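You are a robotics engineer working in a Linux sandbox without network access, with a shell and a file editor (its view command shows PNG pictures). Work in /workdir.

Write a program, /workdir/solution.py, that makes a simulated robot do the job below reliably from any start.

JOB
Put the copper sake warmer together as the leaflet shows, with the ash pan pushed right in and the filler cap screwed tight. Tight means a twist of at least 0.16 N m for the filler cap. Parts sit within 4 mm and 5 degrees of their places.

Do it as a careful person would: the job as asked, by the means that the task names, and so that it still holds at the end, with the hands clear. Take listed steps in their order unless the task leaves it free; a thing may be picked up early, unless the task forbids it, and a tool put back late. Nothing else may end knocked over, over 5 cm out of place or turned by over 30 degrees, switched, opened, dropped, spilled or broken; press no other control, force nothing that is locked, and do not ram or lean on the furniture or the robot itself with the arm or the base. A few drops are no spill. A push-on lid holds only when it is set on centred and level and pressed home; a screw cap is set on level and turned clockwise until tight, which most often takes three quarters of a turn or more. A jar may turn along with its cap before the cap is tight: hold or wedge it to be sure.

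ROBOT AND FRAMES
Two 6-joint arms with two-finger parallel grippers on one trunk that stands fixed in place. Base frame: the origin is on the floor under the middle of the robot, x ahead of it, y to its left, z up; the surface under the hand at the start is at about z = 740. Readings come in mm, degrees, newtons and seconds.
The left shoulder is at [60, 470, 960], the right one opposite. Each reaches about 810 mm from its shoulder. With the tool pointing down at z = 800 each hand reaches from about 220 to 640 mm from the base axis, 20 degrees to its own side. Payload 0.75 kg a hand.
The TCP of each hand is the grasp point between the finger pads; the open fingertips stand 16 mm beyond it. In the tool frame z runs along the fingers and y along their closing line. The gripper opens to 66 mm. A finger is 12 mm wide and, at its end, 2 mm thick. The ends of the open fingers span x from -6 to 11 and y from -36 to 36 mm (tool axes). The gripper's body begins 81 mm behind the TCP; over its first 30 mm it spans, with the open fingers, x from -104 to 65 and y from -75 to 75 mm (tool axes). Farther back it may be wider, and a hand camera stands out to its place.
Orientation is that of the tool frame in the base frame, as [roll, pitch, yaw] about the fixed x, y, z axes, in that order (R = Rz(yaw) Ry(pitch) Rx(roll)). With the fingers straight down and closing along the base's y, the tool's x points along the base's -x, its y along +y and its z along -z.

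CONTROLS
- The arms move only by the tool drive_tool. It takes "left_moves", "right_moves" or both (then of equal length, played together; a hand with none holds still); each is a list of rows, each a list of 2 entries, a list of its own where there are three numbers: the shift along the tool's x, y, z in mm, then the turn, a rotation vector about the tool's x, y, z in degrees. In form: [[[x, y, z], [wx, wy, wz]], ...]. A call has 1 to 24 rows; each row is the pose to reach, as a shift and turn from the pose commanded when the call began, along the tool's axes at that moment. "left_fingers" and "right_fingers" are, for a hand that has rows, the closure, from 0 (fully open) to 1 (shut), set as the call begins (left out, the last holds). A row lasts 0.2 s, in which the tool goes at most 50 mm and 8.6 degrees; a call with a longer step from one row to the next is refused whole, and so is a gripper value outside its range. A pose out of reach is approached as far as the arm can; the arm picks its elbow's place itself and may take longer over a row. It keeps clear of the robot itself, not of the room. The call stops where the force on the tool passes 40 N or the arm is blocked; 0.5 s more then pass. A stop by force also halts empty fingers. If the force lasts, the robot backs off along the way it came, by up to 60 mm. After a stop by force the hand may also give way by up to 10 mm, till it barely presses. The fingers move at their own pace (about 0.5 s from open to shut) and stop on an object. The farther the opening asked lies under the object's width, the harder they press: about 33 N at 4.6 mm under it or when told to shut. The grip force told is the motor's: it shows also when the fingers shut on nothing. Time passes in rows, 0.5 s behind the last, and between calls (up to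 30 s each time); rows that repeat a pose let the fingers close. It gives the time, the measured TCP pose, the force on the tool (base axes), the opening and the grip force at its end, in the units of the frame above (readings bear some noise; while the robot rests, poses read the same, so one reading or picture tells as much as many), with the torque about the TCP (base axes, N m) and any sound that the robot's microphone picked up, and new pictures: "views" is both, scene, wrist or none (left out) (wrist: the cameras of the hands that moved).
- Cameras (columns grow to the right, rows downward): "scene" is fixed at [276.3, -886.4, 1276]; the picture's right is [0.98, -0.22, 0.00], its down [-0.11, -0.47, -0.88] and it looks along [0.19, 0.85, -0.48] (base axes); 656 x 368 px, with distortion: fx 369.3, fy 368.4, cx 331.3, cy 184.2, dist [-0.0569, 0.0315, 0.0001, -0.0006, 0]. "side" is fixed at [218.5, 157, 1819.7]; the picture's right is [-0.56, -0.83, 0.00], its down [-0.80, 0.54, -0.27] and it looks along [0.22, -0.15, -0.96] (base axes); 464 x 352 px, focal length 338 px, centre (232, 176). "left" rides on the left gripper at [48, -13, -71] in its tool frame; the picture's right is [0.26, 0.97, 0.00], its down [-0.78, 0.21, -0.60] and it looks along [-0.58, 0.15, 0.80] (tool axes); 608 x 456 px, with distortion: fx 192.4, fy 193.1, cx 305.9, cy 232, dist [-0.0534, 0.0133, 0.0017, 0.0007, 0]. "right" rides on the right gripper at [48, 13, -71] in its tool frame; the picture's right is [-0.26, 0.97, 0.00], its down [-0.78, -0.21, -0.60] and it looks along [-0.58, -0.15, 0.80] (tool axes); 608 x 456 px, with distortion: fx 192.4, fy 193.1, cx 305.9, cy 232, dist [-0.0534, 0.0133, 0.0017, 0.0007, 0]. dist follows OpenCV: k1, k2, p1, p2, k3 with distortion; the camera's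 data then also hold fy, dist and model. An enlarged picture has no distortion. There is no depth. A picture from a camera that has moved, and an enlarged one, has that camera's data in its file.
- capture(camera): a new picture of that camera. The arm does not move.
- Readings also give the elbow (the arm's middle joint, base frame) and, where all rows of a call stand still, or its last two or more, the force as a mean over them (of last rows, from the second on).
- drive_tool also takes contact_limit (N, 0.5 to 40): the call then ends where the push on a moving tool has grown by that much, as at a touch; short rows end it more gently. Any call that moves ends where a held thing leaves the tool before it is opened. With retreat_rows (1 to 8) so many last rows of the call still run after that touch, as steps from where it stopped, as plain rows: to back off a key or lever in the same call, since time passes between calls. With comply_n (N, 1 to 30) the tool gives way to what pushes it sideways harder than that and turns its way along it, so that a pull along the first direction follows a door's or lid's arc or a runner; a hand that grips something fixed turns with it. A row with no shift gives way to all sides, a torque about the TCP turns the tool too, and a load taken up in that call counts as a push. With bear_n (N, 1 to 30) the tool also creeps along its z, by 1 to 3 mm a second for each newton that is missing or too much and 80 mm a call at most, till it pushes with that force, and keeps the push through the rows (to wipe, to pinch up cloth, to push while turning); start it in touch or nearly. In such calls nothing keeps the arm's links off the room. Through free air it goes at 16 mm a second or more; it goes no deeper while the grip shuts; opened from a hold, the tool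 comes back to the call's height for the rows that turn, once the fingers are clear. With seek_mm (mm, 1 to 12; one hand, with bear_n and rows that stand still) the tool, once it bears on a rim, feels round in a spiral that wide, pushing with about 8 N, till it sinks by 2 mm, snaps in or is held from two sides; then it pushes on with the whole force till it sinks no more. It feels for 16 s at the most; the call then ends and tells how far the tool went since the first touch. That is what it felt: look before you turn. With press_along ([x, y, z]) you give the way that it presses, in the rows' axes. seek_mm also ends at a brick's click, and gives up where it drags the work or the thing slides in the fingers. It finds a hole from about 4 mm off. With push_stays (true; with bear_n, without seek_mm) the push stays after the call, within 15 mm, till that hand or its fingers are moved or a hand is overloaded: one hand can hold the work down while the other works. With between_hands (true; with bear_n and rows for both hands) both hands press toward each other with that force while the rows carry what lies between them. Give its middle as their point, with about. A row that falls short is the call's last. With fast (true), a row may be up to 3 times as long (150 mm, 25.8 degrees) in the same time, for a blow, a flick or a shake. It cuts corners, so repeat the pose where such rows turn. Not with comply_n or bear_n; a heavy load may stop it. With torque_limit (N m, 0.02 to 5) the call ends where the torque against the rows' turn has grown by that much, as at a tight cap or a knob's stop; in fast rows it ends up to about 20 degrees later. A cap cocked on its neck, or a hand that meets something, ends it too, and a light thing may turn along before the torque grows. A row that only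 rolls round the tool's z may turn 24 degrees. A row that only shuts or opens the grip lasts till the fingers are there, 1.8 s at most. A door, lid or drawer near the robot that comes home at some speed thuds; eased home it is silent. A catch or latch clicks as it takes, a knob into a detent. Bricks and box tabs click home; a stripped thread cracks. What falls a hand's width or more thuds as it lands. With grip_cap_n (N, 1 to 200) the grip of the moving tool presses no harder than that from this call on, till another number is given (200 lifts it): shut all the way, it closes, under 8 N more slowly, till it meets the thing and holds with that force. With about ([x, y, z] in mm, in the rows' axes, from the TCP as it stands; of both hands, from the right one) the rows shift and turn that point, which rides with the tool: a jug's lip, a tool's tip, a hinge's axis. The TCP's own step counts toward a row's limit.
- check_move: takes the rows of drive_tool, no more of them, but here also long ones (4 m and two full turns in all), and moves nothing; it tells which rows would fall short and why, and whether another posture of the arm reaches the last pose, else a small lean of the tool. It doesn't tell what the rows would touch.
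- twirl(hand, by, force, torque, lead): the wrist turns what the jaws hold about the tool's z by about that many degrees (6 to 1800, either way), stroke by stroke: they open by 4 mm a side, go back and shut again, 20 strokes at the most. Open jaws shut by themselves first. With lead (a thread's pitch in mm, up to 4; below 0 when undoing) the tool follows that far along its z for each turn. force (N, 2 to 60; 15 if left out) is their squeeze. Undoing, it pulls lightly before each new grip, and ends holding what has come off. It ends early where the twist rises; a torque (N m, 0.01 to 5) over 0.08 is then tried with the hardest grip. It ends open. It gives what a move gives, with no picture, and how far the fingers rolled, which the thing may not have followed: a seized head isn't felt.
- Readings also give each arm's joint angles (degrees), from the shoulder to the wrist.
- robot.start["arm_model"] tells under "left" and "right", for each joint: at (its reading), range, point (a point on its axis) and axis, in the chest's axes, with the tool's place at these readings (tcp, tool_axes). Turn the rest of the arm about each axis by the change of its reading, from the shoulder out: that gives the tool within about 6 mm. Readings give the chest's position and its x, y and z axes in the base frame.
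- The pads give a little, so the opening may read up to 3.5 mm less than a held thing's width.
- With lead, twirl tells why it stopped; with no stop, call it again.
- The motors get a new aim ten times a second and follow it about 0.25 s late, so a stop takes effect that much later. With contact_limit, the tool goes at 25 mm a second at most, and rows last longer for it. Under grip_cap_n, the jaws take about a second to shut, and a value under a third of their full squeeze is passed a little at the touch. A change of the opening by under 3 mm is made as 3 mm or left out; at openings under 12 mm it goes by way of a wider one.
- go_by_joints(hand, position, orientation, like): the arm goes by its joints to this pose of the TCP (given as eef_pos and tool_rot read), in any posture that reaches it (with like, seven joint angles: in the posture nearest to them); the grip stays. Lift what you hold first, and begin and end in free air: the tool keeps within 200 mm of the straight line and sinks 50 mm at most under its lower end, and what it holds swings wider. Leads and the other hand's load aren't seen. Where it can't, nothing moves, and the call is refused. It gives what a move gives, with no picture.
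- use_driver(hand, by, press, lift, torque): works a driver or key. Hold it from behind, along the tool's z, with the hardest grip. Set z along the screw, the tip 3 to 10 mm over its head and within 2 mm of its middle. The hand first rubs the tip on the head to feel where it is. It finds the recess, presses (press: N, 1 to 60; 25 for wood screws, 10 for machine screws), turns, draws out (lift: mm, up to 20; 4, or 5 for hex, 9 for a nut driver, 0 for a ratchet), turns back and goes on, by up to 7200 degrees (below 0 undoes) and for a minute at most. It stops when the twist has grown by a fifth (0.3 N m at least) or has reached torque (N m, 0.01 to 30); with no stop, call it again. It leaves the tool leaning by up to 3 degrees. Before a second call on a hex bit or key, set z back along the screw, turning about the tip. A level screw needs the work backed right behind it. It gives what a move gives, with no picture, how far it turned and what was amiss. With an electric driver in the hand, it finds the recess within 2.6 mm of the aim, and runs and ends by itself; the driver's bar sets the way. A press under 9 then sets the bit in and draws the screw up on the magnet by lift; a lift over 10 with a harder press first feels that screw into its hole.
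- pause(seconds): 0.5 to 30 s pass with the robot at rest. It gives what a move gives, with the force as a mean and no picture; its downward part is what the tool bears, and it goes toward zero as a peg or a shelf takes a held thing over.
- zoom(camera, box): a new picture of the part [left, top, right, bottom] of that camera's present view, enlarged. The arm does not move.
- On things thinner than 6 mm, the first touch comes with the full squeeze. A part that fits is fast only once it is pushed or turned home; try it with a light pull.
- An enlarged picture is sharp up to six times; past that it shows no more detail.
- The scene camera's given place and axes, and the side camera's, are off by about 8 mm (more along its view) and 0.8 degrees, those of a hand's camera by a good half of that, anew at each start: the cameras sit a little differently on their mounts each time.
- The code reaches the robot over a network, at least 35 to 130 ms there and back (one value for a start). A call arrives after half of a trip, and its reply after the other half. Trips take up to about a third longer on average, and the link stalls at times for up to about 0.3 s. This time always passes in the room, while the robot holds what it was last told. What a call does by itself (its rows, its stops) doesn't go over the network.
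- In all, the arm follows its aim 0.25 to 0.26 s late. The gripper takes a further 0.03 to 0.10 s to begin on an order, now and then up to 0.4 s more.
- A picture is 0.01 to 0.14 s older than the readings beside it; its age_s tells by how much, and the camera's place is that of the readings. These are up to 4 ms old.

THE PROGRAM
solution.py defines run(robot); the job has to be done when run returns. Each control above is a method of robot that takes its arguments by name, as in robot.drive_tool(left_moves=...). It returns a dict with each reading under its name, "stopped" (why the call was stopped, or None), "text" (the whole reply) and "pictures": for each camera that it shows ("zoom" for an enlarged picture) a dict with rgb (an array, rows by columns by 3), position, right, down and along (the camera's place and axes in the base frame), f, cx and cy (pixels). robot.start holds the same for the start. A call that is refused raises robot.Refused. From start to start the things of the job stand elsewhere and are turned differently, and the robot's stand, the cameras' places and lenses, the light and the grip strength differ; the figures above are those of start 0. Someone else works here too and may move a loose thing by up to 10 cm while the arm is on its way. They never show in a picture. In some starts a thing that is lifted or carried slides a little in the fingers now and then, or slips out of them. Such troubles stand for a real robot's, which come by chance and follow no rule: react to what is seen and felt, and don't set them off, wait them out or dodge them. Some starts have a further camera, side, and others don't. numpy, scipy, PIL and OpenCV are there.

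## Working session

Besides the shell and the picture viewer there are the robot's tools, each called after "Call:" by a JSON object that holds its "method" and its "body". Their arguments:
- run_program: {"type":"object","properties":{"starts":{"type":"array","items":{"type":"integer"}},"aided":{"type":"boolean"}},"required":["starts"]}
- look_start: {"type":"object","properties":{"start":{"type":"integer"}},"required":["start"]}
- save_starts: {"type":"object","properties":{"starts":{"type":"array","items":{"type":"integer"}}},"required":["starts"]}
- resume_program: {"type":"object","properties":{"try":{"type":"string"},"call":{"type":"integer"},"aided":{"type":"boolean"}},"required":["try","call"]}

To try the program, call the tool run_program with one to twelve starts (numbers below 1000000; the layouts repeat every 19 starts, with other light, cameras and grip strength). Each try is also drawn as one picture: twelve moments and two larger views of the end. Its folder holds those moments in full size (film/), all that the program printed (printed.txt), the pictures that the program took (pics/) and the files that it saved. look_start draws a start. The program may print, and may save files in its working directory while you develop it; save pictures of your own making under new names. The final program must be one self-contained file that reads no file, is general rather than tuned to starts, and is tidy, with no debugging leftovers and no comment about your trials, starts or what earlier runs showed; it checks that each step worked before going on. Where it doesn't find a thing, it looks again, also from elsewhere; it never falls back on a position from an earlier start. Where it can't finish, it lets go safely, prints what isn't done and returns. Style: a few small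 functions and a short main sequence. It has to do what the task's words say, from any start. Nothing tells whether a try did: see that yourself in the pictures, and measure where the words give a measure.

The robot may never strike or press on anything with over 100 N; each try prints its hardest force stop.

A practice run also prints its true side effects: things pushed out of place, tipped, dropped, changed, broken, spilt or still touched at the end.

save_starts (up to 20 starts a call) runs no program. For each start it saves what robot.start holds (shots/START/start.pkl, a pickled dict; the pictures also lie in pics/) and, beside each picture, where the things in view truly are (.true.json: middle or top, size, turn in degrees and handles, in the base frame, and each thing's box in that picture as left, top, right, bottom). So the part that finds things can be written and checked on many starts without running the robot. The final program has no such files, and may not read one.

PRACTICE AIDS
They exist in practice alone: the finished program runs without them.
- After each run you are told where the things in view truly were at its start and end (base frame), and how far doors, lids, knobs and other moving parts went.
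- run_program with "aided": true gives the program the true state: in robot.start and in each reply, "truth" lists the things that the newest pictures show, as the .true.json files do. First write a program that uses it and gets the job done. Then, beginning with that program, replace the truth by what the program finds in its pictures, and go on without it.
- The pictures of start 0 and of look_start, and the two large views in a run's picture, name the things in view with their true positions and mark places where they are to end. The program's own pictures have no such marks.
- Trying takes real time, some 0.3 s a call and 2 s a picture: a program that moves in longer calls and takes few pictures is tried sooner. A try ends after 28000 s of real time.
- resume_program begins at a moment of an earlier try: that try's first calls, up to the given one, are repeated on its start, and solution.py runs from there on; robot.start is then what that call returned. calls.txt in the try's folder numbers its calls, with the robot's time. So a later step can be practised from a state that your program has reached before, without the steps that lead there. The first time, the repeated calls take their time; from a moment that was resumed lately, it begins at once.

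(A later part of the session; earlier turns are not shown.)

```bash
cd /workdir; cat src/b_shapes.py; cat dev/rs3.py; cat dev/hooks.py
```

```text
# ---------------------------------------------------------------- shapes

class Shape:
    """Edge points with their steps along the edge, round rods, and convex solids that hide things."""

    def __init__(self, step=2.5):
        self.step, self.solids = step, []
        self.edges, self.rods, self.corners = np.zeros((0, 6)), np.zeros((0, 8)), np.zeros((0, 3))

    def line(self, *points, r=0, taper=0):
        for a, b in zip(np.array(points, float), np.array(points[1:], float)):
            n = int(norm(b - a) / self.step) + 1
            gone = (np.arange(n)[:, None] + 0.5) / n * (b - a)
            along = np.c_[a + gone, np.tile((b - a) / n, (n, 1))]
            if r:
                self.rods = np.vstack([self.rods, np.c_[along, r + taper * norm(gone, axis=1), np.full(n, taper)]])
            else:
                self.edges = np.vstack([self.edges, along])
        return self

    def ring(self, r, z, x=0, y=0):
        a = np.linspace(0, 2 * np.pi, max(12, int(2 * np.pi * r / self.step)), endpoint=False)
        c, s = r * np.cos(a), r * np.sin(a)
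        self.edges = np.vstack([self.edges, np.c_[x + c, y + s, z + 0 * a, -s * a[1], c * a[1], 0 * a]])
        return self

    def rect(self, x0, x1, y0, y1, z, r=0):
        return self.line((x0, y0, z), (x1, y0, z), (x1, y1, z), (x0, y1, z), (x0, y0, z), r=r)

    def panel(self, x0, x1, y, z0, z1):
        return self.line((x0, y, z0), (x1, y, z0), (x1, y, z1), (x0, y, z1), (x0, y, z0))

    def solid(self, points):
        self.corners = np.vstack([self.corners, points])
        self.solids.append(np.unique(ConvexHull(points).equations.round(4), axis=0))
        return self

    def block(self, x0, x1, y0, y1, z0, z1):
        return self.solid(list(itertools.product((x0, x1), (y0, y1), (z0, z1))))

    def box(self, x0, x1, y0, y1, z0, z1, foot=True):
        for x, y in itertools.product((x0, x1), (y0, y1)):
            self.line((x, y, z0), (x, y, z1))
        if foot:
            self.rect(x0, x1, y0, y1, z0)
        return self.rect(x0, x1, y0, y1, z1).block(x0, x1, y0, y1, z0, z1)

    def rounded(self, x0, x1, y0, y1, z0, z1, r):
        x0, x1, y0, y1, z0, z1 = x0 + r, x1 - r, y0 + r, y1 - r, z0 + r, z1 - r
        for x, y in itertools.product((x0, x1), (y0, y1)):
            self.line((x, y, z0), (x, y, z1), r=r)
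        self.rect(x0, x1, y0, y1, z0, r).rect(x0, x1, y0, y1, z1, r)
        return self.solid(np.vstack([around(corner, r) for corner in itertools.product((x0, x1), (y0, y1), (z0, z1))]))

    def drum(self, r, z0, z1, x=0, y=0, taper=0):
        self.line((x, y, z0), (x, y, z1), r=r, taper=taper)
        a, ends = np.arange(20) * np.pi / 10, ((r, z0), (r + taper * (z1 - z0), z1))
        return self.solid(np.vstack([np.c_[x + r * np.cos(a), y + r * np.sin(a), z + 0 * a] for r, z in ends]))

    def stress(self, feature):
        """Adds the edges of a small feature so often that it counts beside the long ones."""
        self.edges, self.rods = np.vstack([self.edges] + [feature.edges] * 4), np.vstack([self.rods] + [feature.rods] * 4)
        return self

    def moved(self, T):
        """A copy of a convex shape at the pose T."""
        shape = Shape().solid(apply(T, self.corners)) if self.solids else Shape()
        shape.edges, shape.rods = (np.c_[apply(T, rows[:, :3]), rows[:, 3:6] @ T[:3, :3].T, rows[:, 6:]]
                                   for rows in (self.edges, self.rods))
        return shape

    def outline(self, eye):
        """The edge points, with the rods' sides as they are seen from eye."""
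        points, steps, r, taper = np.hsplit(self.rods, [3, 6, 7])
        aside, rise = np.cross(unit(steps), eye - points), (unit(steps) * (eye - points)).sum(1, keepdims=True)
        lean = np.clip((r + taper * rise) / norm(aside, axis=1, keepdims=True), -1, 1)
        sides = [lean * np.cross(unit(aside), unit(steps)) + side * np.sqrt(1 - lean ** 2) * unit(aside) for side in (1, -1)]
        flare = taper * norm(steps, axis=1, keepdims=True)
        return np.vstack([self.edges] + [np.c_[points + r * out, steps + flare * out] for out in sides])

    def distance(self, points):
        return np.min([(points @ planes[:, :3].T + planes[:, 3]).max(1) for planes in self.solids], 0)

    def hides(self, points, eye, margin):
        hidden = np.zeros(len(points), bool)
        for planes in self.solids:
            a = points @ planes[:, :3].T + planes[:, 3] - margin
            b = planes[:, :3] @ eye + planes[:, 3] - margin
            t = a / (a - b + 1e-12)
            enter = np.where(a > 0, np.where(b > 0, 2, t), 0).max(1)
            hidden |= enter < np.where((b > 0) & (a <= 0), t, 1).min(1)
        return hidden


FIRE_HOLE, NECK, BATH, TOP = -72.0, 165.5, 52.1, 126.0
LEGS = list(itertools.product((-22, 22), (-50.1, 50.1)))
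WELLS, PROBE_HOLE = ((-33, 23.7), (33, 23.7)), (36, -37.3)


def body_shape():
    shape = Shape(4).box(-125.2, 125.2, -70, 70, 0, TOP, foot=False).rect(-12.2, 116.6, -61.9, 61.9, TOP)
    shape.ring(28.7, TOP, FIRE_HOLE).panel(-107.8, -36.3, -70, 11.4, 38.7)
    shape.panel(17, 87.1, -70, 49.3, 85.3).panel(19.3, 84.8, -70, 51.6, 83)
    for x, y in LEGS:
        shape.ring(3.4, TOP, FIRE_HOLE + x, y)
    shape.drum(10.5, TOP, 137, NECK).ring(9.4, 138.2, NECK).drum(15, 121, TOP, NECK).ring(15, TOP, NECK)
    return shape.block(125, NECK + 13, -12, 12, 70, 121)


def pan_shape():
    shape = Shape().rect(-32.1, 32.1, -19.2, 70.6, 24.6).panel(-31.8, 31.8, 77.3, 0, 24.6)
    for x, z in itertools.product((-35.4, 35.4), (0, 24.6)):
        shape.line((x, -22.6, z), (x, 74, z))
    plan = ((35.4, -22.6), (35.4, 74), (31.8, 77.3))
    shape.solid([(side * x, y, z) for side in (-1, 1) for x, y in plan for z in (0, 24.6)])
    return shape.box(-40, 40, -25.4, -22.6, 0, 30.8).rounded(-8, 8, -70, -25.4, 0, 24.1, 2.9)


def pot_shape():
    return Shape().drum(28, 1, 75.5).ring(28, 75.5).ring(23.3, 76).ring(28, 1)


def briquette_shape():
    return Shape().drum(22.1, 0, 45.7).ring(22.1, 45.7).ring(22.1, 0).ring(2.8, 45.7)


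def grill_shape():
    shape = Shape().box(-27, 27, -56, 56, 54, 64).rect(-22, 22, -45.1, 45.1, 64)
    for x, y in LEGS:
        shape.drum(2.85, 0.5, 54, x, y).ring(2.4, 0.5, x, y)
    return shape


def cover_shape(seated=False):
    """The rim of the seated cover is copper on copper and does not show."""
    shape = (Shape.block if seated else Shape.box)(Shape(), -68.8, 68.8, -66.9, 66.9, 7.6, 10)
    shape.rounded(-44, -1.2, -35.9, -22.3, 10, 33.3, 2.5).ring(24.8, 10, *WELLS[0]).ring(24.8, 10, *WELLS[1])
    return shape.stress(Shape().ring(3, 10, *PROBE_HOLE))


def beaker_shape():
    return Shape().drum(24, 1.5, 115.7).ring(24, 115.7).ring(21, 116).ring(24, 1.5)


def lid_shape():
    return Shape(2).drum(25, 7, 11).ring(25, 7).ring(25, 11).ring(23, 13).drum(7, 13, 27).ring(7, 13).ring(6, 29)


def thermometer_shape():
    shape = Shape(2).drum(18, 70, 83).ring(17.8, 70).ring(18, 83).ring(15.8, 84).drum(2.45, 4, 70)
    return shape.stress(Shape().drum(0.6, 0, 4, taper=0.46)).block(-0.5, 0.5, -0.5, 0.5, 0, 4)


def cap_shape():
    return Shape(2).drum(15.9, 1, 17).ring(15.9, 1).ring(15.9, 17).ring(13.9, 19)


def finger_shape(opening):
    shape = Shape(1.5)
    for side in (-1, 1):
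        def at(x, y, z):
            return x, side * (opening / 2 + y), z
        shape.line(at(-15.9, 3.5, -24.6), at(-2.8, 0, 16.4), at(7.3, 0, 16.4), at(16.1, 3.1, -24.6))
        shape.line(at(7.3, 1.1, 16.4), at(16.4, 17.3, -24.6))
        section = ((7.2, 16.3, 0.1, 1), (-2.7, 16.3, 0.1, 1), (19, -39, 4.4, 22.5), (-20, -39, 4.9, 22.5))
        shape.solid([at(x, y, z) for x, z, inner, outer in section for y in (inner, outer)])
        shape.solid([at(x, y, z) for x in (-25, 25) for y in (6, 32) for z in (-85, -42)])
    return shape.block(-30, 30, -75, 75, -125, -81)


def hand_points(opening):
    """Points on the outside of the fingers, the gripper's body, the camera and the wrist."""
    fingers = [(2 + x * (5 + 0.27 * back), side * (opening / 2 + y * (1 + 0.4 * back)), 16 - back)
               for back, x, y, side in itertools.product(range(0, 90, 11), (-1, 1), (0, 1), (-1, 1))]
    return np.array([*fingers, *itertools.product((-30, -10, 10, 30), range(-77, 78, 22), (-79, -103, -125)),
                     *itertools.product((48, 68), (-25, 0, 25), (-68, -95)),
                     *itertools.product(range(-106, -40, 15), range(-30, 31, 15), [-92]),
                     *itertools.product((-35, 35), (-35, 0, 35), range(-210, -140, 30))])


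from rs import *
CASES=[('053_start41/ck_3','057_start41',4,0,19,(474,409),171),('053_start46/ck_7','054_start46',5,0,38,(613,-269),105),
('053_start41/ck_3','061_start41',4,58,95,(484,442),10),('053_start41/ck_3','061_start41',4,168,206,(419,359),27)]
IM=[];NM=[]
for ck,run,i,first,last,tr,yaw in CASES:
    S,views=state('/workdir/runs/%s.pkl'%ck,'/workdir/runs/'+run,first,last); part=S.parts[i]; part.found=False
    for v in S.replay(views):
        for t in S.known(): S.match(v,t,.55)
    part.topple(); part.stand(pose((*tr,740),UP*yaw),4)
    for v in S.replay(views): S.match(v,part)
    half=part.shape.corners[:,0].max(); r=part.level; print(run)
    for e in (1,-1):
        out=[]
        for v in S.replay(views):
            end=apply(part.world,(e*half,0,r)); c=unit(v.T[:3,3]-end)@part.world[:3,0]*e
            if c>.15 and v.shows(end):
                P=apply(inv(v.T)@part.world,[(e*half,0,r),(0,0,2*r)]); t=sample(v.tone,v.pixels(P)[None])[0].mean(1)
                hid=any(s.hides(apply(b,P),b[:3,3],1.5).any() for s,b in S.screens(v.arm,part))
                Q=apply(inv(v.T)@part.world@part.lying,Shape().ring(.65*r,half+e*half).edges[:,:3]); q=sample(v.tone,v.pixels(Q)[None])[0].mean(1); out.append('%.2f:%.2f/%.2f%s%s'%(c,q.std(),q.min(),'h'*hid,'' if v.contains(Q).all() else 'o')); u=v.pixels(P)[0].astype(int); IM.append(cv2.getRectSubPix(v.rgb[:,:,::-1].copy(),(90,90),tuple(u.astype(float).tolist()))); NM.append(out[-1]+(' m' if e>0 else ' b'))
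        print('  ','mouth ' if e>0 else 'bottom',*out)
mont(IM,'/tmp/m.png',7,(200,200),NM)
"""Logging, overlays and checkpoints for practice runs."""
from dbg import *
import re,rec,os,traceback,copy,sys
LOG=open('trace.txt','w'); CASES=open('cases.pkl','wb'); ST={'S':None,'R':None,'view':None,'drawn':[],'base':0}
def say(*a):
    print('#%d'%(ST['R'].n+ST['base']),*a,file=LOG,flush=True)
def flush():
    v=ST['view']
    if v is not None and ST['drawn']:
        os.makedirs('ov',exist_ok=True)
        im=(255*(v.rgb[:,:,::-1]/255.)**.6).astype(np.uint8)
        for px,col in ST['drawn']:
            for u in px: cv2.circle(im,tuple((u*16).round().astype(int)),40 if col==(255,0,255) else 9,col,-1,cv2.LINE_AA,4)
        cv2.imwrite('ov/%03d.jpg'%v.n,im,[1,92])
    ST['view']=None; ST['drawn']=[]
_view=Arm.view
def view(s,points=None):
    flush(); v=_view(s,points); v.n=ST['R'].n+ST['base']; ST['view']=v
    o=[a for a in ST['S'].arms if a is not s][0]; P=apply(inv(v.T)@o.world,hand_points(o.opening)); P=P[v.contains(P)]
    if len(P): ST['drawn'].append((v.pixels(P),(255,0,255)))
    return v
Arm.view=view
_match=Scene.match; _compare=Scene.compare
def compare(s,v,t,*a):
    r=_compare(s,v,t,*a); ST['last']=r; ST.setdefault('all',[]).append(r[0]); return r
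def record(s,v,t,before,sh,ok,note=''):
    if v is ST['view'] and sh is not None:
        key=lambda x:getattr(x,'name',None) or v.arm.opening
        others=[x for x in s.known()+[v.arm.fingers] if x is not t]
        pickle.dump(dict(n=v.n-ST['base'],name=key(t),prior=before,T=inv(v.arm.camera.world)@t.world,ok=ok,share=sh,cam=v.arm.camera.world,carrier=getattr(t.carrier,'name',None),screens=[(key(x),inv(x.world)@v.arm.camera.world) for x in others]),CASES); CASES.flush()
        T=inv(v.arm.camera.world)@t.world; E=visible(v,t.shape,T,s.screens(v.arm,t))
        ST['drawn'].append((v.pixels(apply(T,E[:,:3])),(0,255,0) if ok else (0,0,255)))
        if not ST.get('quiet') and (t is not v.arm.fingers or sh<.5): say('  see',v.arm.name[0],getattr(t,'name','fingers'),note or '%.2f'%sh,'n%d'%len(E),gap(before,T).round(1) if ok else 'NO')
def match(s,v,t,*a,**k):
    before=inv(v.arm.camera.world)@t.world; ok=_match(s,v,t,*a,**k); record(s,v,t,before,ST['last'][0],ok); return ok
_rec=Scene.recognise
def recognise(s,v,t,*a,**k):
    before=inv(v.arm.camera.world)@t.world; ST['all']=[]; ok=False
    try: r=_rec(s,v,t,*a,**k); ok=True; return r
    finally:
        sh=[x for x in ST['all'] if x is not None]
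        if sh: record(s,v,t,before,max(sh),ok,'/'.join('%.2f'%x for x in sh))
        else: say('  see',v.arm.name[0],t.name,'hidden')
Scene.match=match; Scene.compare=compare; Scene.recognise=recognise
_tour=Scene.tour
def tour(s,*a):
    ST['quiet']=True; r=_tour(s,*a); ST['quiet']=False; return r
Scene.tour=tour
_glide=Arm.glide
def glide(s,goal,speed,force):
    w=s.world; x=_glide(s,goal,speed,force); r=ST['R'].last; m=re.search(r'\(row \d+: ([^;(]*)',r['text'])
    if not ST.get('quiet') or m or x: say('  mv',s.name[0],twist(w,goal)[:3].round(0),'miss',twist(goal,s.world).round(1),'F',np.round(r[s.name+'_wrist_force']),'w%.1f'%s.opening,'' if force is None else 'f%.0f'%norm(force),'STOP '+x[-90:] if x else '','SHORT '+m.group(1) if m else '')
    return x
Arm.glide=glide
_grip=Arm.grip
def grip(s,o,*a,**k):
    _grip(s,o,*a,**k); say('  grip',o,'->',s.opening)
Arm.grip=grip
def traced(name):
    f=getattr(M,name)
    def g(*a,**k):
        say(name,*[x.name for x in a if hasattr(x,'name')],*['tilt%.0f hd%.0f'%(np.degrees(np.arccos(-x[2,2])),heading(x[:3,1])-90) for x in a if name=='take' and isinstance(x,np.ndarray)]); return f(*a,**k)
    setattr(M,name,g)
for n in ('take','set_aside','stand_up','carry','leave','line_up','seat','draw_near','recover','slide_in','screw_on'):
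    if hasattr(M,n): traced(n)
_short=M.shortfall
def shortfall(*a):
    r=_short(*a); say('  off %.1f short %.1f'%r); return r
M.shortfall=shortfall
def save(S,tag):
    R=S.robot; S.robot=None
    for a in S.arms: a.robot=None
    pickle.dump((S,R.n+ST['base']),open('ck_%s.pkl'%tag,'wb')); S.robot=R
    for a in S.arms: a.robot=R
    say('CHECKPOINT',tag)
def begin(robot,ck=None):
    R=ST['R']=rec.Recorder(robot)
    if ck is None: S=Scene(R)
    else:
        S,ST['base']=pickle.load(open(ck,'rb')); S.robot=R; S.whim=0; S.ends=getattr(S,'ends',[-550,440])
        for a in S.arms: a.robot=R
        F=Scene(rec_fake())
        for a in S.arms:
            a.fingers.shape=finger_shape(a.drawn); a.pressing=getattr(a,'pressing',False); a.wrist=getattr(a,'wrist',0)
            if a.name+'_eef_pos' in robot.start: a.note(robot.start)
            if not hasattr(a,'mount'):
                st=next(rec.entries(os.path.dirname(ck)+'/log.pkl'))[2]; a.mount=Arm(Fake(st),Belief(),a.name).mount
        for p,q in zip(S.parts,F.parts):
            for k,v in vars(q).items():
                if k not in('belief','carrier','T','span','found','hold','origin') and not isinstance(v,(Thing,Arm)): setattr(p,k,v)
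            p.arm=getattr(S,q.arm.name); p.origin=getattr(p,'origin',None)
            if isinstance(p.carrier,Part): p.shape=p.seated
    ST['S']=S; return S
def rec_fake(): return Fake(pickle.load(open('/workdir/shots/0/start.pkl','rb')))
class guard:
    def __enter__(s): return s
    def __exit__(s,t,e,tb):
        flush()
        if t: say(''.join(traceback.format_exception(t,e,tb)[-4:])); print('FAILED',repr(e)[:200])
        return True

_leave=M.leave
def leave(S,part,host,place,*a):
    try: _leave(S,part,host,place,*a)
    finally: say('LEFT',part.name,gap(place,part.T).round(1))
M.leave=leave
_spin=Arm.spin
def spin(s,a,*r,**k):
    x=_spin(s,a,*r,**k); say('  spin %.0f j6 %.1f M %.2f z %.1f w%.1f'%(a,s.wrist,x[s.name+'_wrist_torque'][2],s.reading[2,3],s.opening),(x['stopped'] or '')[:50]); return x
Arm.spin=spin
_call=Arm.call
def call(s,*a,**k):
    r=_call(s,*a,**k)
    for l in r['text'].split('\n'):
        if 'sound' in l or 'heard' in l: say('SOUND',l)
    return r
Arm.call=call
_recover=M.recover
def recover(S,e):
    say('SETBACK',e); print('#%d'%(ST['R'].n+ST['base']),e); _recover(S,e)
M.recover=recover
def go(robot,ck=None,first=0,last=99,tries=2):
    """ck_k is saved before step k; step 0 is the survey"""
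    S=begin(robot,ck)
    with guard():
        for k,(name,step) in enumerate(M.steps(S)):
            if not first<=k<=last: continue
            e=M.persist(S,step,tries)
            if e: say('GAVE UP',name,e); print('GAVE UP',name,'#%d'%(ST['R'].n+ST['base']),e); break
            say('DONE',name); save(S,str(k+1))
        M.persist(S,partial(M.withdraw,S),2)
def go_missing(robot,ck,call,index,first,last,tries=3):
    """resumes after a part has slipped"""
    S=begin(robot,ck); ST['base']=call
    for a in S.arms: a.command=a.reading
    with guard():
        M.recover(S,Missing(S.parts[index]))
        for k,(name,step) in enumerate(M.steps(S)):
            if not first<=k<=last: continue
            e=M.persist(S,step,tries)
            if e: say('GAVE UP',name,e); print('GAVE UP',name,e); break
            say('DONE',name)
        M.persist(S,partial(M.withdraw,S),2)
_support=Scene.support
def support(s,part,T,views,doubt,count=4):
    r=_support(s,part,T,views,doubt,count)
    if part.lying is not None: say('  support',T[:2,3].round(0),round(heading(T[:,0])),count,'%.3f'%r)
    return r
Scene.support=support
def lay_down(S,part,yaw):
    """practice only: leans a part past its tipping point and lets go"""
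    arm=part.arm; T0=part.world; lean={'beaker':35,'fire pot':50,'briquette':60}[part.name]
    goals=[pose(T0[:3,3]+[dx,0,part.radius*np.sin(np.radians(lean))+3],UP*yaw)@pose(turn=(0,lean,0))@t for t in part.turns for dx in (0,-40,-80)]
    M.pick_up(S,arm,part,goals,25*UP,STEEP_TILTS); g=M.carry(S,part,goals,25*UP); M.bring(part,g,speed=40); M.let_go(arm,66)
    print('laid',part.name,g[:3,3].round(),round(heading(g[:,2]))); part.put(T0,[1]*6)
def go_fallen(robot,ck,step,index,yaws):
    S=begin(robot,ck); part=S.parts[index]
    with guard():
        for yaw in yaws:
            lay_down(S,part,yaw); M.recover(S,Missing(part)); print('found',part.lying is not None,part.world[:3,3].round(),round(heading(part.world[:,0])))
            def up():
                if part.lying is not None: M.stand_up(S,part)
            e=M.persist(S,up,3); print('stood',e,part.world[:3,3].round())
        print(M.persist(S,list(M.steps(S))[step][1],3))
        M.persist(S,partial(M.withdraw,S),2)
```

```bash
cd /workdir; cat src/d_belief.py src/g_hands.py
```

```text
# ---------------------------------------------------------------- what is where

Hold = namedtuple("Hold", "point heading width opening tilts bank", defaults=[STEEP_TILTS, 0])


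class Belief:
    """A Kalman filter over the errors of all its members."""

    def __init__(self):
        self.P, self.members = np.zeros((0, 0)), []

    def join(self, member, doubt):
        member.span = slice(len(self.P), len(self.P) + len(doubt))
        self.members.append(member)
        self.P = np.pad(self.P, (0, len(doubt)))
        self.forget(member.span, doubt)

    def forget(self, span, doubt, keep=0.0):
        self.P[span] *= keep
        self.P[:, span] *= keep
        self.P[span, span] += (1 - keep ** 2) * np.diag(np.square(doubt, dtype=float))

    def learn(self, G, d, information, flaws):
        """Takes in a fit that moved a pose by the twist d. G: how the pose depends on the errors.

        flaws is the covariance of what even a sharp picture may be off by.
        """
        spread = G @ self.P @ G.T + 1e-9 * np.eye(6)
        gain = self.P @ G.T @ inv(np.eye(6) + information @ (spread + flaws))
        correction = gain @ (inv(spread) + information) @ d
        self.P = self.P - gain @ information @ G @ self.P
        self.P = (self.P + self.P.T) / 2
        for member in self.members:
            member.correct(correction[member.span])


class Thing:
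    """A rigid thing with a pose in the frame of what carries it, or in the base frame."""

    def __init__(self, belief, shape, carrier=None, T=pose(), doubt=(0,) * 6):
        self.belief, self.shape, self.carrier, self.T = belief, shape, carrier, T
        belief.join(self, doubt)

    @property
    def world(self):
        return self.T if self.carrier is None else self.carrier.world @ self.T

    def influence(self):
        """How the thing moves in the base frame with each error of the filter."""
        G = np.zeros((6, len(self.belief.P))) if self.carrier is None else self.carrier.influence()
        G[:, self.span] += adjoint(self.world)
        return G

    def correct(self, d):
        self.T = self.T @ nudge(d)

    def put(self, world, doubt, carrier=None):
        self.carrier, self.T = carrier, world if carrier is None else inv(carrier.world) @ world
        self.belief.forget(self.span, doubt)


class Part(Thing):
    """A part, which the given arm is to fit with its fingers at one of the tilts.

    level: height of the top edges; period: the turn after which it looks the same, 0 if round;
    foot: how high it stands over the table.
    """

    def __init__(self, name, arm, shape, level, holds, period=0, foot=0, tilts=TILTS):
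        super().__init__(arm.belief, shape)
        self.name, self.arm, self.foot, self.seated = name, arm, foot, shape
        self.found, self.hold, self.origin = False, None, None
        self.upright = shape, level, holds, period, tilts
        self.describe(*self.upright)

    def describe(self, shape, level, holds, period, tilts, lying=None):
        self.shape, self.level, self.holds, self.period, self.tilts, self.lying = shape, level, holds, period, tilts, lying
        self.plan = shape.edges[abs(shape.edges[:, 2] - level) < 3.5]
        self.turns = [pose(turn=UP * yaw) for yaw in range(0, 360, period or 15)]
        self.radius, self.height = norm(shape.corners[:, :2], axis=1).max(), shape.corners[:, 2].max()

    def topple(self):
        """Takes a tall round part as lying on its side, with its top toward x. Fingers that lean back can right it.

        From above it shows by its lengthwise shading, and its top by the inner rim.
        """
        half, r, hold = self.height / 2, self.radius, self.holds[0]
        lying = pose((-half, 0, r), (0, 90, 0))
        holds = [Hold(UP * r, way, hold.width, hold.opening, range(least, 50), bank)
                 for way, least in ((0, -50), (180, 0)) for bank in range(-30, 31, 15)]
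        rim = Shape().ring(norm(self.plan[:, :2], axis=1).min(), self.level).moved(lying)
        self.describe(self.shape.moved(lying).stress(rim), r, holds, 360, range(-50, -20, 5), lying)
        self.plan = Shape().rect(-half, half, -r, r, r).rect(-half, half, -r / 2, r / 2, r).edges

    def rise(self):
        """Takes a fallen part by its upright description again."""
        if self.lying is not None:
            self.T = self.T @ self.lying
            self.describe(*self.upright)

    @property
    def corners(self):
        return apply(self.world, self.shape.corners)

    def clearance(self, points):
        """How far points of the base frame keep off the part and the room under it."""
        return self.shape.distance(np.maximum(apply(inv(self.world), points), (-np.inf, -np.inf, self.level - 2)))

    def loosen(self, doubt):
        """Allows for a small move: on the table a slide, elsewhere also a lean."""
        free = 0.02 if self.carrier is None else 1
        spread = doubt * np.array([1, 1, free, free, free, bool(self.period) * min(1, 60 / self.radius)])
        self.belief.P[self.span, self.span] += np.diag(spread ** 2)

    def stand(self, world, doubt):
        """Says that the part stands on the table at about this pose."""
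        upright = pose((*world[:2, 3], TABLE + self.foot), UP * heading(world[:, 0]))
        loose = 2 if self.foot else 0.1
        self.put(upright, (doubt, doubt, 2 * loose, loose, loose, min(doubt, 6) if self.period else 0.01))


# ---------------------------------------------------------------- handling

PINCH = np.array([2.2, 0, 11])
STAND = (186, 855)  # x and z of the front edge of the robot's stand, with a margin


def grasp_pose(hold, tilt):
    banked = pose(hold.point, UP * hold.heading) @ pose(turn=(hold.bank, 0, 0))
    return banked @ tool_pose(0 * UP, 0, tilt) @ pose(-PINCH)


def comfort(scene, arm, T, opening, part, hover, leeway=0):
    """How well the hand can stand at T, and hover off it; minus infinity out of reach or against something."""
    back = T @ pose(-35 * UP)
    slack = min(arm.slack(T), arm.slack(back), arm.slack(pose(hover) @ T)) - 8 + leeway
    bend, askew = arm.posture(T)
    if slack < 0 or bend < 0.17 or abs(arm.swivel(T)) > 150:
        return -np.inf
    if any(arm.posture(raised(T, height))[1] > 150 for height in range(0, 250, 50)):
        return -np.inf
    points = np.vstack([apply(place, hand_points(opening)) for place in (T, back)])
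    robot = [np.maximum(*(points[:, ::2] - STAND).T), norm((points - arm.shoulder)[:, :2], axis=1) - 140]
    others = [other.clearance(points) for other in scene.known() if other is not part]
    room = np.min([points[:, 2] - TABLE] + robot + others, 0) + leeway
    strain = np.exp(-room.clip(0) / 5).sum() + 3 * np.exp(-slack / 20) + askew / 60 + abs(tilt_of(T) - 15) / 30
    return -strain - 3 * np.exp(-bend / 0.15) if room.min() > 0 else -np.inf


def grasps(part, tilts):
    return [(hold, grasp_pose(hold, tilt)) for hold in part.holds for tilt in tilts if tilt in hold.tilts]


def choose_grasp(scene, arm, part, goals, hover, tilts):
    """The grasp that suits both where the part stands and one of the goals."""
    def options():
        for hold, G in grasps(part, tilts):
            here, grasp = best((comfort(scene, arm, part.world @ turn @ G, hold.opening, part, 45 * UP), turn @ G)
                               for turn in part.turns)
            if here > -np.inf:
                there = max(comfort(scene, arm, goal @ G, hold.opening, part, hover) for goal in goals)
                yield here + there + RANDOM.normal(0, scene.whim), (hold, grasp)
    return best(options())


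def astray(thing, T, way=UP):
    """How far the corners of a thing lie from their places at T, mainly across the way."""
    miss = apply(T, thing.shape.corners[:16]) - apply(thing.world, thing.shape.corners[:16])
    return norm(miss - 0.7 * np.outer(miss @ way, way), axis=1).max()


def bring(thing, T, within=np.inf, way=UP, tries=4, speed=60):
    """Moves what an arm carries to T, and corrects till the readings agree."""
    for _ in range(tries):
        thing.carrier.move(T @ inv(thing.T), speed)
        if astray(thing, T, way) < within:
            return


def take(scene, arm, part, hold, grasp):
    """Closes the fingers on a part, looking at it on the way there."""
    arm.grip(hold.opening)
    above = (TOP if part is scene.body else part.height) - hold.point[2]
    before = grasp @ pose(-UP * min(36, (above + 13) / -grasp[2, 2]))
    arm.travel(raised(part.world @ before, 40), SAFE)
    scene.look(arm, part, np.vstack([part.corners, around(arm.world[:3, 3], 30)]), 2, 0.5)
    for _ in range(3):
        bring(arm.fingers, part.world @ before)
        scene.look(arm, part, around(apply(part.world @ grasp, PINCH), 45), 0.3, 0.45)
        if astray(arm.fingers, part.world @ before, arm.world[:3, 2]) < 3:
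            break
    bring(arm.fingers, part.world @ grasp, 1.5, tries=3, speed=40)
    if norm(twist(arm.fingers.world, part.world @ grasp)[:3]) > 6:
        raise Setback(f"the hand does not get to the {part.name}")
    arm.grip(0)
    if not -4.2 < arm.opening - hold.width < 4:
        raise Setback(f"the fingers missed the {part.name}")


def let_go(arm, opening):
    arm.move(arm.world)
    arm.grip(opening)
    arm.move(arm.within_reach(raised(arm.world @ pose(-35 * UP), 10)), 60)


def seize(scene, arm, part, goals, hover, tilts):
    ease, choice = choose_grasp(scene, arm, part, goals, hover, tilts)
    if ease == -np.inf:
        raise Missing(part, "is out of reach")
    part.hold, grasp = choice
    scene.clear_for(arm)
    take(scene, arm, part, part.hold, grasp)
    if part.carrier is None:
        part.origin = part.world
    part.put(part.world, (1.5, 1.5, 1.5, 2, 2, 0.01), arm)


def pick_up(scene, arm, part, goals, hover, tilts):
    seize(scene, arm, part, goals, hover, tilts)
    arm.move(arm.within_reach(raised(arm.world, 60)), 60)
    scene.look(arm, part, part.corners)


def choose_goal(scene, part, goals, hover):
    """The goal that suits the grasp as it has turned out."""
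    return best((comfort(scene, part.carrier, goal @ inv(part.T), part.hold.opening, part, hover, 5), goal)
                for goal in goals)


def carry(scene, part, goals, hover):
    """Brings a held part to hover off the goal that suits its arm best, and gives that goal."""
    scene.clear_for(part.carrier)
    _, goal = choose_goal(scene, part, goals, hover)
    tallest = max(other.corners[:, 2].max() for other in scene.known() if other is not part)
    part.carrier.travel(pose(hover) @ goal @ inv(part.T), tallest + part.hold.point[2] + 30)
    return goal


def handy(scene, part, T):
    """Whether the arm that is to fit the part can well take it at T."""
    return any(comfort(scene, part.arm, T @ turn @ G, hold.opening, part, 45 * UP) > -8
               for hold, G in grasps(part, part.tilts) for turn in part.turns)


def free_spots(scene, part, lane):
    """Places on the table outside the lane, in easy reach of the arm that is to fit the part, each with its turns."""
    others = [(lane, 45)] + [(other.corners, 28) for other in scene.known() if other is not part]

    def free(points):
        on_table = points[:, 0].min() > STAND[0] + 15 and abs(points[:, 1] - np.mean(scene.ends)).max() < np.ptp(scene.ends) / 2 - 10
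        return on_table and all(min(outside(outline, points), outside(points, outline)) > room for outline, room in others)

    grid = [np.array((x, y, TABLE)) for x in range(260, 620, 20) for y in range(-700, 700, 20)]
    grid = [spot for spot in grid if 320 < norm((spot - part.arm.shoulder)[:2]) < 540 and outside(lane, spot) > 70]
    tried = []
    for spot in sorted(grid, key=lambda spot: norm(spot - part.world[:3, 3])):
        if len(tried) < 25 and all(norm(spot - other) > 35 for other in tried):
            goals = [pose(spot, UP * yaw) for yaw in range(0, 360, 15)]
            goals = [goal for goal in goals if free(apply(goal, part.shape.corners))]
            tried += [spot] * bool(goals)
            goals = [goal for goal in goals if handy(scene, part, goal if part.period else goals[0])]
            if goals:
                yield goals


def put_down(scene, part, goals):
    arm, goal = part.carrier, carry(scene, part, goals, 25 * UP)
    scene.look(arm, part, part.corners)
    bring(part, goal, speed=40)
    part.stand(part.world, 2)
    let_go(arm, part.hold.opening)
    scene.look(arm, part, around(goal[:3, 3], part.radius + 20))


def set_aside(scene, part, lane):
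    """Moves a part to a free spot outside the lane, if a hand can take it."""
    for goals in free_spots(scene, part, lane):
        ease, arm = best((choose_grasp(scene, arm, part, goals, 25 * UP, STEEP_TILTS)[0], arm) for arm in scene.arms)
        if ease > -np.inf:
            pick_up(scene, arm, part, goals, 25 * UP, STEEP_TILTS)
            return put_down(scene, part, goals)


def pan_lane(T):
    """The body at T with the room that the ash pan needs before it."""
    return apply(T, [(-125, 70, 0), (180, 70, 0), (180, -70, 0), (-35, -230, 0), (-125, -230, 0)])


def stand_up(scene, part):
    """Stands a fallen part up where it lies, or at a better spot if no grasp suits both ends there."""
    turns = [pose(turn=UP * yaw) @ inv(part.lying) for yaw in range(0, 360, 15)]
    free_hands(scene)
    if choose_grasp(scene, part.arm, part, [part.world @ turn for turn in turns], 25 * UP, part.tilts)[0] == -np.inf:
        set_aside(scene, part, pan_lane(scene.body.world))
    pick_up(scene, part.arm, part, [part.world @ turn for turn in turns], 25 * UP, part.tilts)
    part.rise()
    part.hold = part.hold._replace(point=UP * part.height / 2)
    part.put(part.world, (2, 2, 2, 3, 3, 0.01), part.arm)
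    put_down(scene, part, [part.origin @ turn for turn in part.turns])


def fetch(scene, part, host, place, hover):
    """Brings a part to hover off its place in the host, by way of a nearer spot if no grasp suits both ends."""
    if part.lying is not None:
        stand_up(scene, part)
    goals = [host.world @ place @ turn for turn in part.turns]
    if part.carrier is not part.arm or choose_goal(scene, part, goals, hover)[0] == -np.inf:
        free_hands(scene)
        if choose_grasp(scene, part.arm, part, goals, hover, part.tilts)[0] == -np.inf and not part.foot:
            set_aside(scene, part, pan_lane(scene.body.world))
        pick_up(scene, part.arm, part, goals, hover, part.tilts)
    return inv(host.world) @ carry(scene, part, [host.world @ place @ turn for turn in part.turns], hover)


def free_hands(scene):
    """Stands whatever the hands hold back where it was taken from."""
    for part in [arm.load for arm in scene.arms if arm.load]:
        put_down(scene, part, [part.origin])
```

```bash
cd /workdir; cat src/h_body.py src/i_job.py
```

```text
# ---------------------------------------------------------------- drawing the body within reach

def workplace(T):
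    """The nearest pose of the body at which both arms reach all its openings."""
    return pose((np.clip(T[0, 3], 462, 475), np.clip(T[1, 3], 3, 28), TABLE), UP * np.clip(heading(T[:, 0]), -118, -108))


def remoteness(T):
    ends = [(-125, 0, 0), (125, 0, 0)]
    return norm(apply(T, ends) - apply(workplace(T), ends), axis=1).mean()


def slid(T, point, shift):
    """Where the body comes to when one of its points is pulled straight by shift."""
    for _ in range(5):
        lever = T[:3, :3] @ point * [1, 1, 0]
        turn = np.degrees(np.cross(lever, shift / 5) / (135 ** 2 + lever @ lever))
        T = pose(T[:3, 3] + lever + shift / 5, turn) @ pose(-T[:3, 3] - lever) @ T
    return T


def swept(body, hold, shift):
    """The table that a pull and the ash pan after it need."""
    way = [apply(slid(body.world, hold.point, shift * share), body.shape.corners) for share in (0, 0.5, 1)]
    return np.vstack(way + [pan_lane(workplace(body.world))])


def in_the_way(scene, lane):
    """The loose parts in a lane. The wide, low ones need more room for the hand that is to take them."""
    return [part for part in scene.parts[1:] if part.carrier is None and not part.foot
            and outside(lane, part.corners) < (45 if part in (scene.pan, scene.cover) else 12)]


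def pulls(scene):
    """Ways to take the body by a wall and pull it, each with its merit."""
    body = scene.body
    for arm, hold, share, aside in itertools.product(scene.arms, body.holds, (1.1, 1, 0.7, 0.4), (-30, 0, 30)):
        shift = share * (apply(workplace(body.world), hold.point) - apply(body.world, hold.point)) + [0, aside, 0]
        end = slid(body.world, hold.point, shift)
        ease, grasp = best((sum(comfort(scene, arm, T @ G, hold.opening, body, 35 * UP) for T in (body.world, end)), G)
                           for G in (grasp_pose(hold, tilt) for tilt in TILTS))
        clutter = sum(part.height for part in in_the_way(scene, swept(body, hold, shift)))
        yield 3 * (ease + RANDOM.normal(0, scene.whim)) - remoteness(end) - 0.2 * clutter, (arm, hold, grasp, shift)


def overlook(scene, arm):
    """Looks at the whole body from above."""
    scene.clear_for(arm)
    arm.travel(tool_pose(apply(scene.body.world, (0, -70, 280)), -30 * np.sign(arm.shoulder[1]), 15), SAFE)
    scene.look(arm, scene.body, scene.body.corners, enough=0.55)


def pull(scene, arm, hold, grasp, shift):
    """Pulls the body by a wall, with a lift that keeps it from tipping."""
    body = scene.body
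    scene.clear_for(arm)
    take(scene, arm, body, hold, grasp)
    start = body.world
    for share in (0.5, 1):
        end = slid(start, hold.point, shift * share)
        arm.move(end @ grasp, 50, force=6.5 * unit(shift) + 7 * UP)
    body.stand(pose(arm.world[:3, 3] - (end @ grasp)[:3, 3]) @ end, 10)
    let_go(arm, hold.opening)
    overlook(scene, arm)


def draw_near(scene, within):
    """Clears the table before the body and pulls the body there, as its openings lie beyond the arms' reach."""
    grill = scene.grill
    for _ in range(5):
        merit, choice = best(pulls(scene)) if remoteness(scene.body.world) > within else (-np.inf, None)
        if merit == -np.inf:
            return
        free_hands(scene)
        arm, hold, grasp, shift = choice
        lane = swept(scene.body, hold, shift)
        for part in in_the_way(scene, lane):
            set_aside(scene, part, lane)
        if grill.carrier is None and not handy(scene, grill, grill.world):
            set_aside(scene, grill, lane)  # the body would bar the low hand that has to take it by a leg
        pull(scene, arm, hold, grasp, shift)


# ---------------------------------------------------------------- the leaflet's steps

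TIGHT = 0.16
PRESS = Hold((-42, 42, TOP + 7), 168, 0, 0)  # shut fingers on the body's top, in line with the ash pan


def nose(part, way):
    """The part's foremost corners along the way; of a round part, their middle."""
    ahead = part.shape.corners @ way
    corners = part.shape.corners[ahead > ahead.max() - 1.5]
    return corners if part.period else corners.mean(0, keepdims=True)


def shortfall(part, host, goal, way):
    """How far the nose of a part lies beside its goal in the host, and how far short of it."""
    miss = apply(goal, nose(part, way)) - apply(inv(host.world) @ part.world, nose(part, way))
    return norm(miss - np.outer(miss @ way, way), axis=1).max(), (miss @ way).max()


def watch(scene, part, host, goal, eyes, doubt):
    for eye in eyes:
        scene.look(eye, part, apply(host.world @ goal, part.shape.corners), doubt, host=host)


def back_off(part, host, way):
    """Draws a held part straight back, so that it comes free of any rim."""
    part.carrier.move(pose(-10 * host.world[:3, :3] @ way) @ part.carrier.world, 30)


def line_up(scene, part, host, mouth, way, eyes, within):
    """Steps a held part up to the pose mouth of its host, looking before each step."""
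    before = np.inf
    for step in range(12):
        watch(scene, part, host, mouth, eyes, 0.15)
        beside, short = shortfall(part, host, mouth, way)
        if beside < within + 0.015 * step ** 2 and short < 5:
            return
        if part.carrier.slack(host.world @ mouth @ inv(part.T)) < -5:
            break
        if beside > max(3, 0.8 * before):
            back_off(part, host, way)
            beside, short = np.inf, short + 15
        bring(part, host.world @ pose(-max(2.5, short * 0.4) * way) @ mouth, speed=30)
        before = beside
    raise Setback(f"the {part.name} does not line up")


def push(part, goal, force, speed=20):
    part.carrier.move(goal @ inv(part.T), speed, force)


def enter(scene, part, host, mouth, way, eyes, within, force=2.5, corner=0 * UP):
    """Gets the nose of a held part into its opening, and tries again a little aside if it meets the rim.

    A wide part first dips the given corner in, and slides against the walls there.
    """
    def press(goal, lean):
        push(part, host.world @ goal, host.world[:3, :3] @ (force * way + lean * corner), 8)

    for attempt in range(8):
        aside = np.cross(way, RANDOM.normal(0, 0.25 * min(attempt, 3), 3)) - 4.5 * corner
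        start = pose(aside) @ mouth @ pose(turn=2.5 * np.cross(corner, way))
        line_up(scene, part, host, start, way, eyes, within)
        if corner.any():
            press(pose(2 * way) @ start, 0)
            press(pose(2 * way + 5 * corner) @ start, 3.5)
        press(pose((6 if corner.any() else 4) * way) @ mouth, 2.5)
        watch(scene, part, host, mouth, eyes[:1], 0.7)
        if shortfall(part, host, mouth, way)[1] < -3.2:
            return
        back_off(part, host, way)
        part.loosen(0.7)
    raise Setback(f"the {part.name} does not go in")


def leave(scene, part, host, place, way=-UP):
    """Lets go of a part and sees that it sits at its place."""
    part.put(host.world @ place, (*(1 + 3 * abs(way)), 1, 1, 0.01), host)
    part.shape = part.seated
    let_go(part.arm, part.hold.opening)
    scene.look(part.arm, part, np.vstack([around(point, 25) for point in part.corners]), 0.3, host=host)
    if max(shortfall(part, host, place, way)) > 3 or norm(gap(place, part.T)[3:]) > 4:
        raise Setback(f"the {part.name} does not sit in its place")


def seat(scene, part, host, place, depth, corner=0 * UP):
    """Lowers a part by depth into its place in the host. A wide part first uncovers the corner it is to dip into."""
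    place = fetch(scene, part, host, place, host.world[:3, :3] @ ((depth + 25) * UP - 45 * corner))
    scene.look(part.arm, part, np.vstack([part.corners, host.corners]), host=host)
    enter(scene, part, host, raised(place, depth), -UP, [part.arm], 0.9 + norm(corner) / 2, corner=corner)
    push(part, host.world @ raised(place, -2), -UP, 30)
    leave(scene, part, host, place)


def shove(scene, pan, body, place, way):
    """Pushes the tight pan in till it goes no farther, harder while it lags, as the right hand holds the body down."""
    arm, helper, held, force = pan.carrier, scene.right, inv(pan.T), 6
    left = [np.inf, np.inf, shortfall(pan, body, place, way)[1]]
    while len(left) < 25 and left[-1] > (6 if left[-3] - left[-1] < 1.2 else 1.6):
        aim, ahead = max(left[-1] - (14 if 19 < left[-1] < 88 else 6), -1), body.world[:3, :3] @ way
        if not helper.pressing:
            helper.move(helper.world, force=-22 * UP - 4 * ahead)
        arm.move(body.world @ pose(-aim * way) @ place @ held, 12, force * ahead)
        scene.look(helper, body, apply(body.world, around((-60, 0, TOP), 70)), 0.5)
        scene.look(arm, pan, pan.corners, 0.5)
        left.append(shortfall(pan, body, place, way)[1])
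        force = np.clip(force + 0.5 * (left[-1] - aim), 0, 20)
    if left[-1] > 6:
        raise Setback("the ash pan sticks")


def slide_in(scene):
    """Sets the ash pan into its slot under the eye of the other hand, and pushes it home."""
    pan, body, arm, helper = scene.pan, scene.body, scene.left, scene.right
    place, way = pose((FIRE_HOLE, -47.4, 12.6)), np.array([0.0, 1, 0])
    if pan.carrier is body:
        seize(scene, arm, pan, [body.world @ place], 0 * UP, pan.tilts)
    else:
        fetch(scene, pan, body, place, body.world[:3, :3] @ (-120 * way + 60 * UP))
    try:
        if shortfall(pan, body, place, way)[1] > 100:
            helper.grip(66)
            helper.travel(tool_pose(apply(body.world, (35, -130, 120)), heading(body.world[:, 0]) + 160, 30), SAFE)
            scene.look(helper, body, apply(body.world, around((FIRE_HOLE, -70, 40), 70)))
            bring(pan, body.world @ pose(-112 * way) @ place)
            enter(scene, pan, body, pose(-100 * way - 0.4 * UP) @ place, way, [helper, arm], 1.3, force=1.5)
        take(scene, helper, body, PRESS, grasp_pose(PRESS, 38))
        shove(scene, pan, body, place, way)
    except Setback as setback:
        if shortfall(pan, body, place, way)[1] > 91:
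            bring(pan, body.world @ pose(-115 * way) @ place, speed=30)
            raise
        pan.put(pan.world, (1, 5, 1, 1, 1, 1), body)
        raise Setback(setback) from None
    try:
        leave(scene, pan, body, place, way)
    finally:
        let_go(helper, 30)


def stand_thermometer(scene):
    """Finds the red arc on the dial, which is to face the beakers, and stands the thermometer in the cover."""
    part, arm = scene.thermometer, scene.left
    if not arm.load:
        scene.clear_for(arm)
        arm.travel(tool_pose(part.world[:3, 3] + (-40, 0, 190), 0, 25), SAFE)
    view = scene.look(arm, part, part.corners, 2)
    ring = Shape(0.3).ring(11.3, 84).edges[:, :3]
    tone = sample(view.tone, view.pixels(apply(inv(arm.camera.world) @ part.world, ring))[None])[0]
    red = tone[:, 0] - tone[:, 1]
    part.T = part.T @ pose(turn=UP * (heading(ring[red > (red.max() + np.median(red)) / 2].mean(0)) - 78))
    seat(scene, part, scene.cover, pose((*PROBE_HOLE, -60)), 70)


def tighten(arm):
    """Turns on in small steps, till the twist is well over what counts as tight or the fingers slip."""
    twists = [0]
    while max(twists) < 2 * TIGHT and len(twists) <= 12:
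        twists.append(arm.spin(4)[arm.name + "_wrist_torque"][2])
    return max(twists) > 1.5 * TIGHT


def turn_tight(scene, cap, arm):
    """The first stroke is never forced: a cap that binds there is cocked, and settles when it is let go."""
    for stroke in range(9):
        if arm.spin(115 - arm.wrist, torque_limit=0.12)["stopped"] and stroke and tighten(arm):
            return
        arm.grip(cap.hold.opening)
        arm.spin(-145 - arm.wrist, 23)
        scene.look(arm, cap, around(cap.world[:3, 3], 35), 0.5, host=scene.body)
        bring(arm.fingers, tool_pose(apply(cap.world, 22 * UP), heading(arm.world[:, 1]) - 90, 0), 1.2, tries=3)
        arm.grip(0)
    raise Setback("the filler cap does not come tight")


def screw_on(scene):
    """Sets the cap on the neck and turns it stroke by stroke till it is tight."""
    cap, body, arm, place = scene.cap, scene.body, scene.right, pose((NECK, 0, 127.5))
    if cap.carrier is body:
        seize(scene, arm, cap, [cap.world], 0 * UP, cap.tilts)
    else:
        place = fetch(scene, cap, body, place, 36 * UP)
        enter(scene, cap, body, raised(place, 10.7), -UP, [arm], 0.7)
        push(cap, body.world @ raised(place, 2), -2 * UP)
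    cap.put(cap.world, (0.5, 0.5, 1, 0.5, 0.5, 0.01), body)
    try:
        turn_tight(scene, cap, arm)
    finally:
        arm.grip(cap.hold.opening)
        arm.spin(-arm.wrist, 23)
    leave(scene, cap, body, place)


def recover(scene, setback):
    """Draws back the empty hands, finds again what has moved or gone missing, and keeps the body within reach."""
    if isinstance(setback, Missing):
        setback.part.stand(setback.part.world, 20)
        setback.part.found = False
    for arm in scene.arms:
        if not arm.load and arm.world[2, 3] < SAFE - 20:
            let_go(arm, min(66, max(arm.opening + 16, 50)))
        if max(abs(arm.roll), abs(arm.wrist)) > 160:
            arm.unwind()
    if scene.body.found and not isinstance(setback, Missing):
        overlook(scene, scene.right if scene.left.load else scene.left)
    for part in scene.parts:
        if not part.found:
            scene.search(part)
    if scene.cover.carrier is not scene.body:
        draw_near(scene, 30)


def steps(scene):
    body, cover = scene.body, scene.cover
    yield "finding the parts", scene.survey
    yield "the body", partial(draw_near, scene, 12)
    yield "the ash pan", partial(slide_in, scene)
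    yield "the fire pot", partial(seat, scene, scene.pot, body, pose((FIRE_HOLE, 0, 66)), 60)
    yield "the briquette", partial(seat, scene, scene.briquette, scene.pot, pose(46 * UP), 30)
    yield "the grill", partial(seat, scene, scene.grill, body, pose((FIRE_HOLE, 0, 110)), 16)
    yield "the bath cover", partial(seat, scene, cover, body, pose((BATH, 0, 119)), 7, unit(np.array([-1, -1, 0])))
    for beaker, well in zip(scene.beakers, WELLS):
        yield "a beaker", partial(seat, scene, beaker, cover, pose((*well, -75.5)), 85.5)
    for lid, beaker in zip(scene.lids, scene.beakers):
        yield "a beaker lid", partial(seat, scene, lid, beaker, pose(109 * UP), 7)
    yield "the thermometer", partial(stand_thermometer, scene)
    yield "the filler cap", partial(screw_on, scene)


def persist(scene, step, tries=5):
    """Tries a step, with ever more varied grasps, till it has worked. Gives the last setback if it never does."""
    setback = None
    for attempt in range(tries):
        scene.whim = 0.4 * attempt
        try:
            if setback:
                recover(scene, setback)
            step()
            return None
        except (Setback, scene.robot.Refused) as trouble:
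            setback = trouble
    return setback


def withdraw(scene):
    free_hands(scene)
    scene.clear_for(None)


def run(robot):
    scene = Scene(robot)
    job = list(steps(scene))
    for done, (_, step) in enumerate(job):
        setback = persist(scene, step)
        if setback:
            print(f"Stopped, as {setback}. Not done:", ", ".join(name for name, _ in job[done:]))
            break
    persist(scene, partial(withdraw, scene), 2)
```

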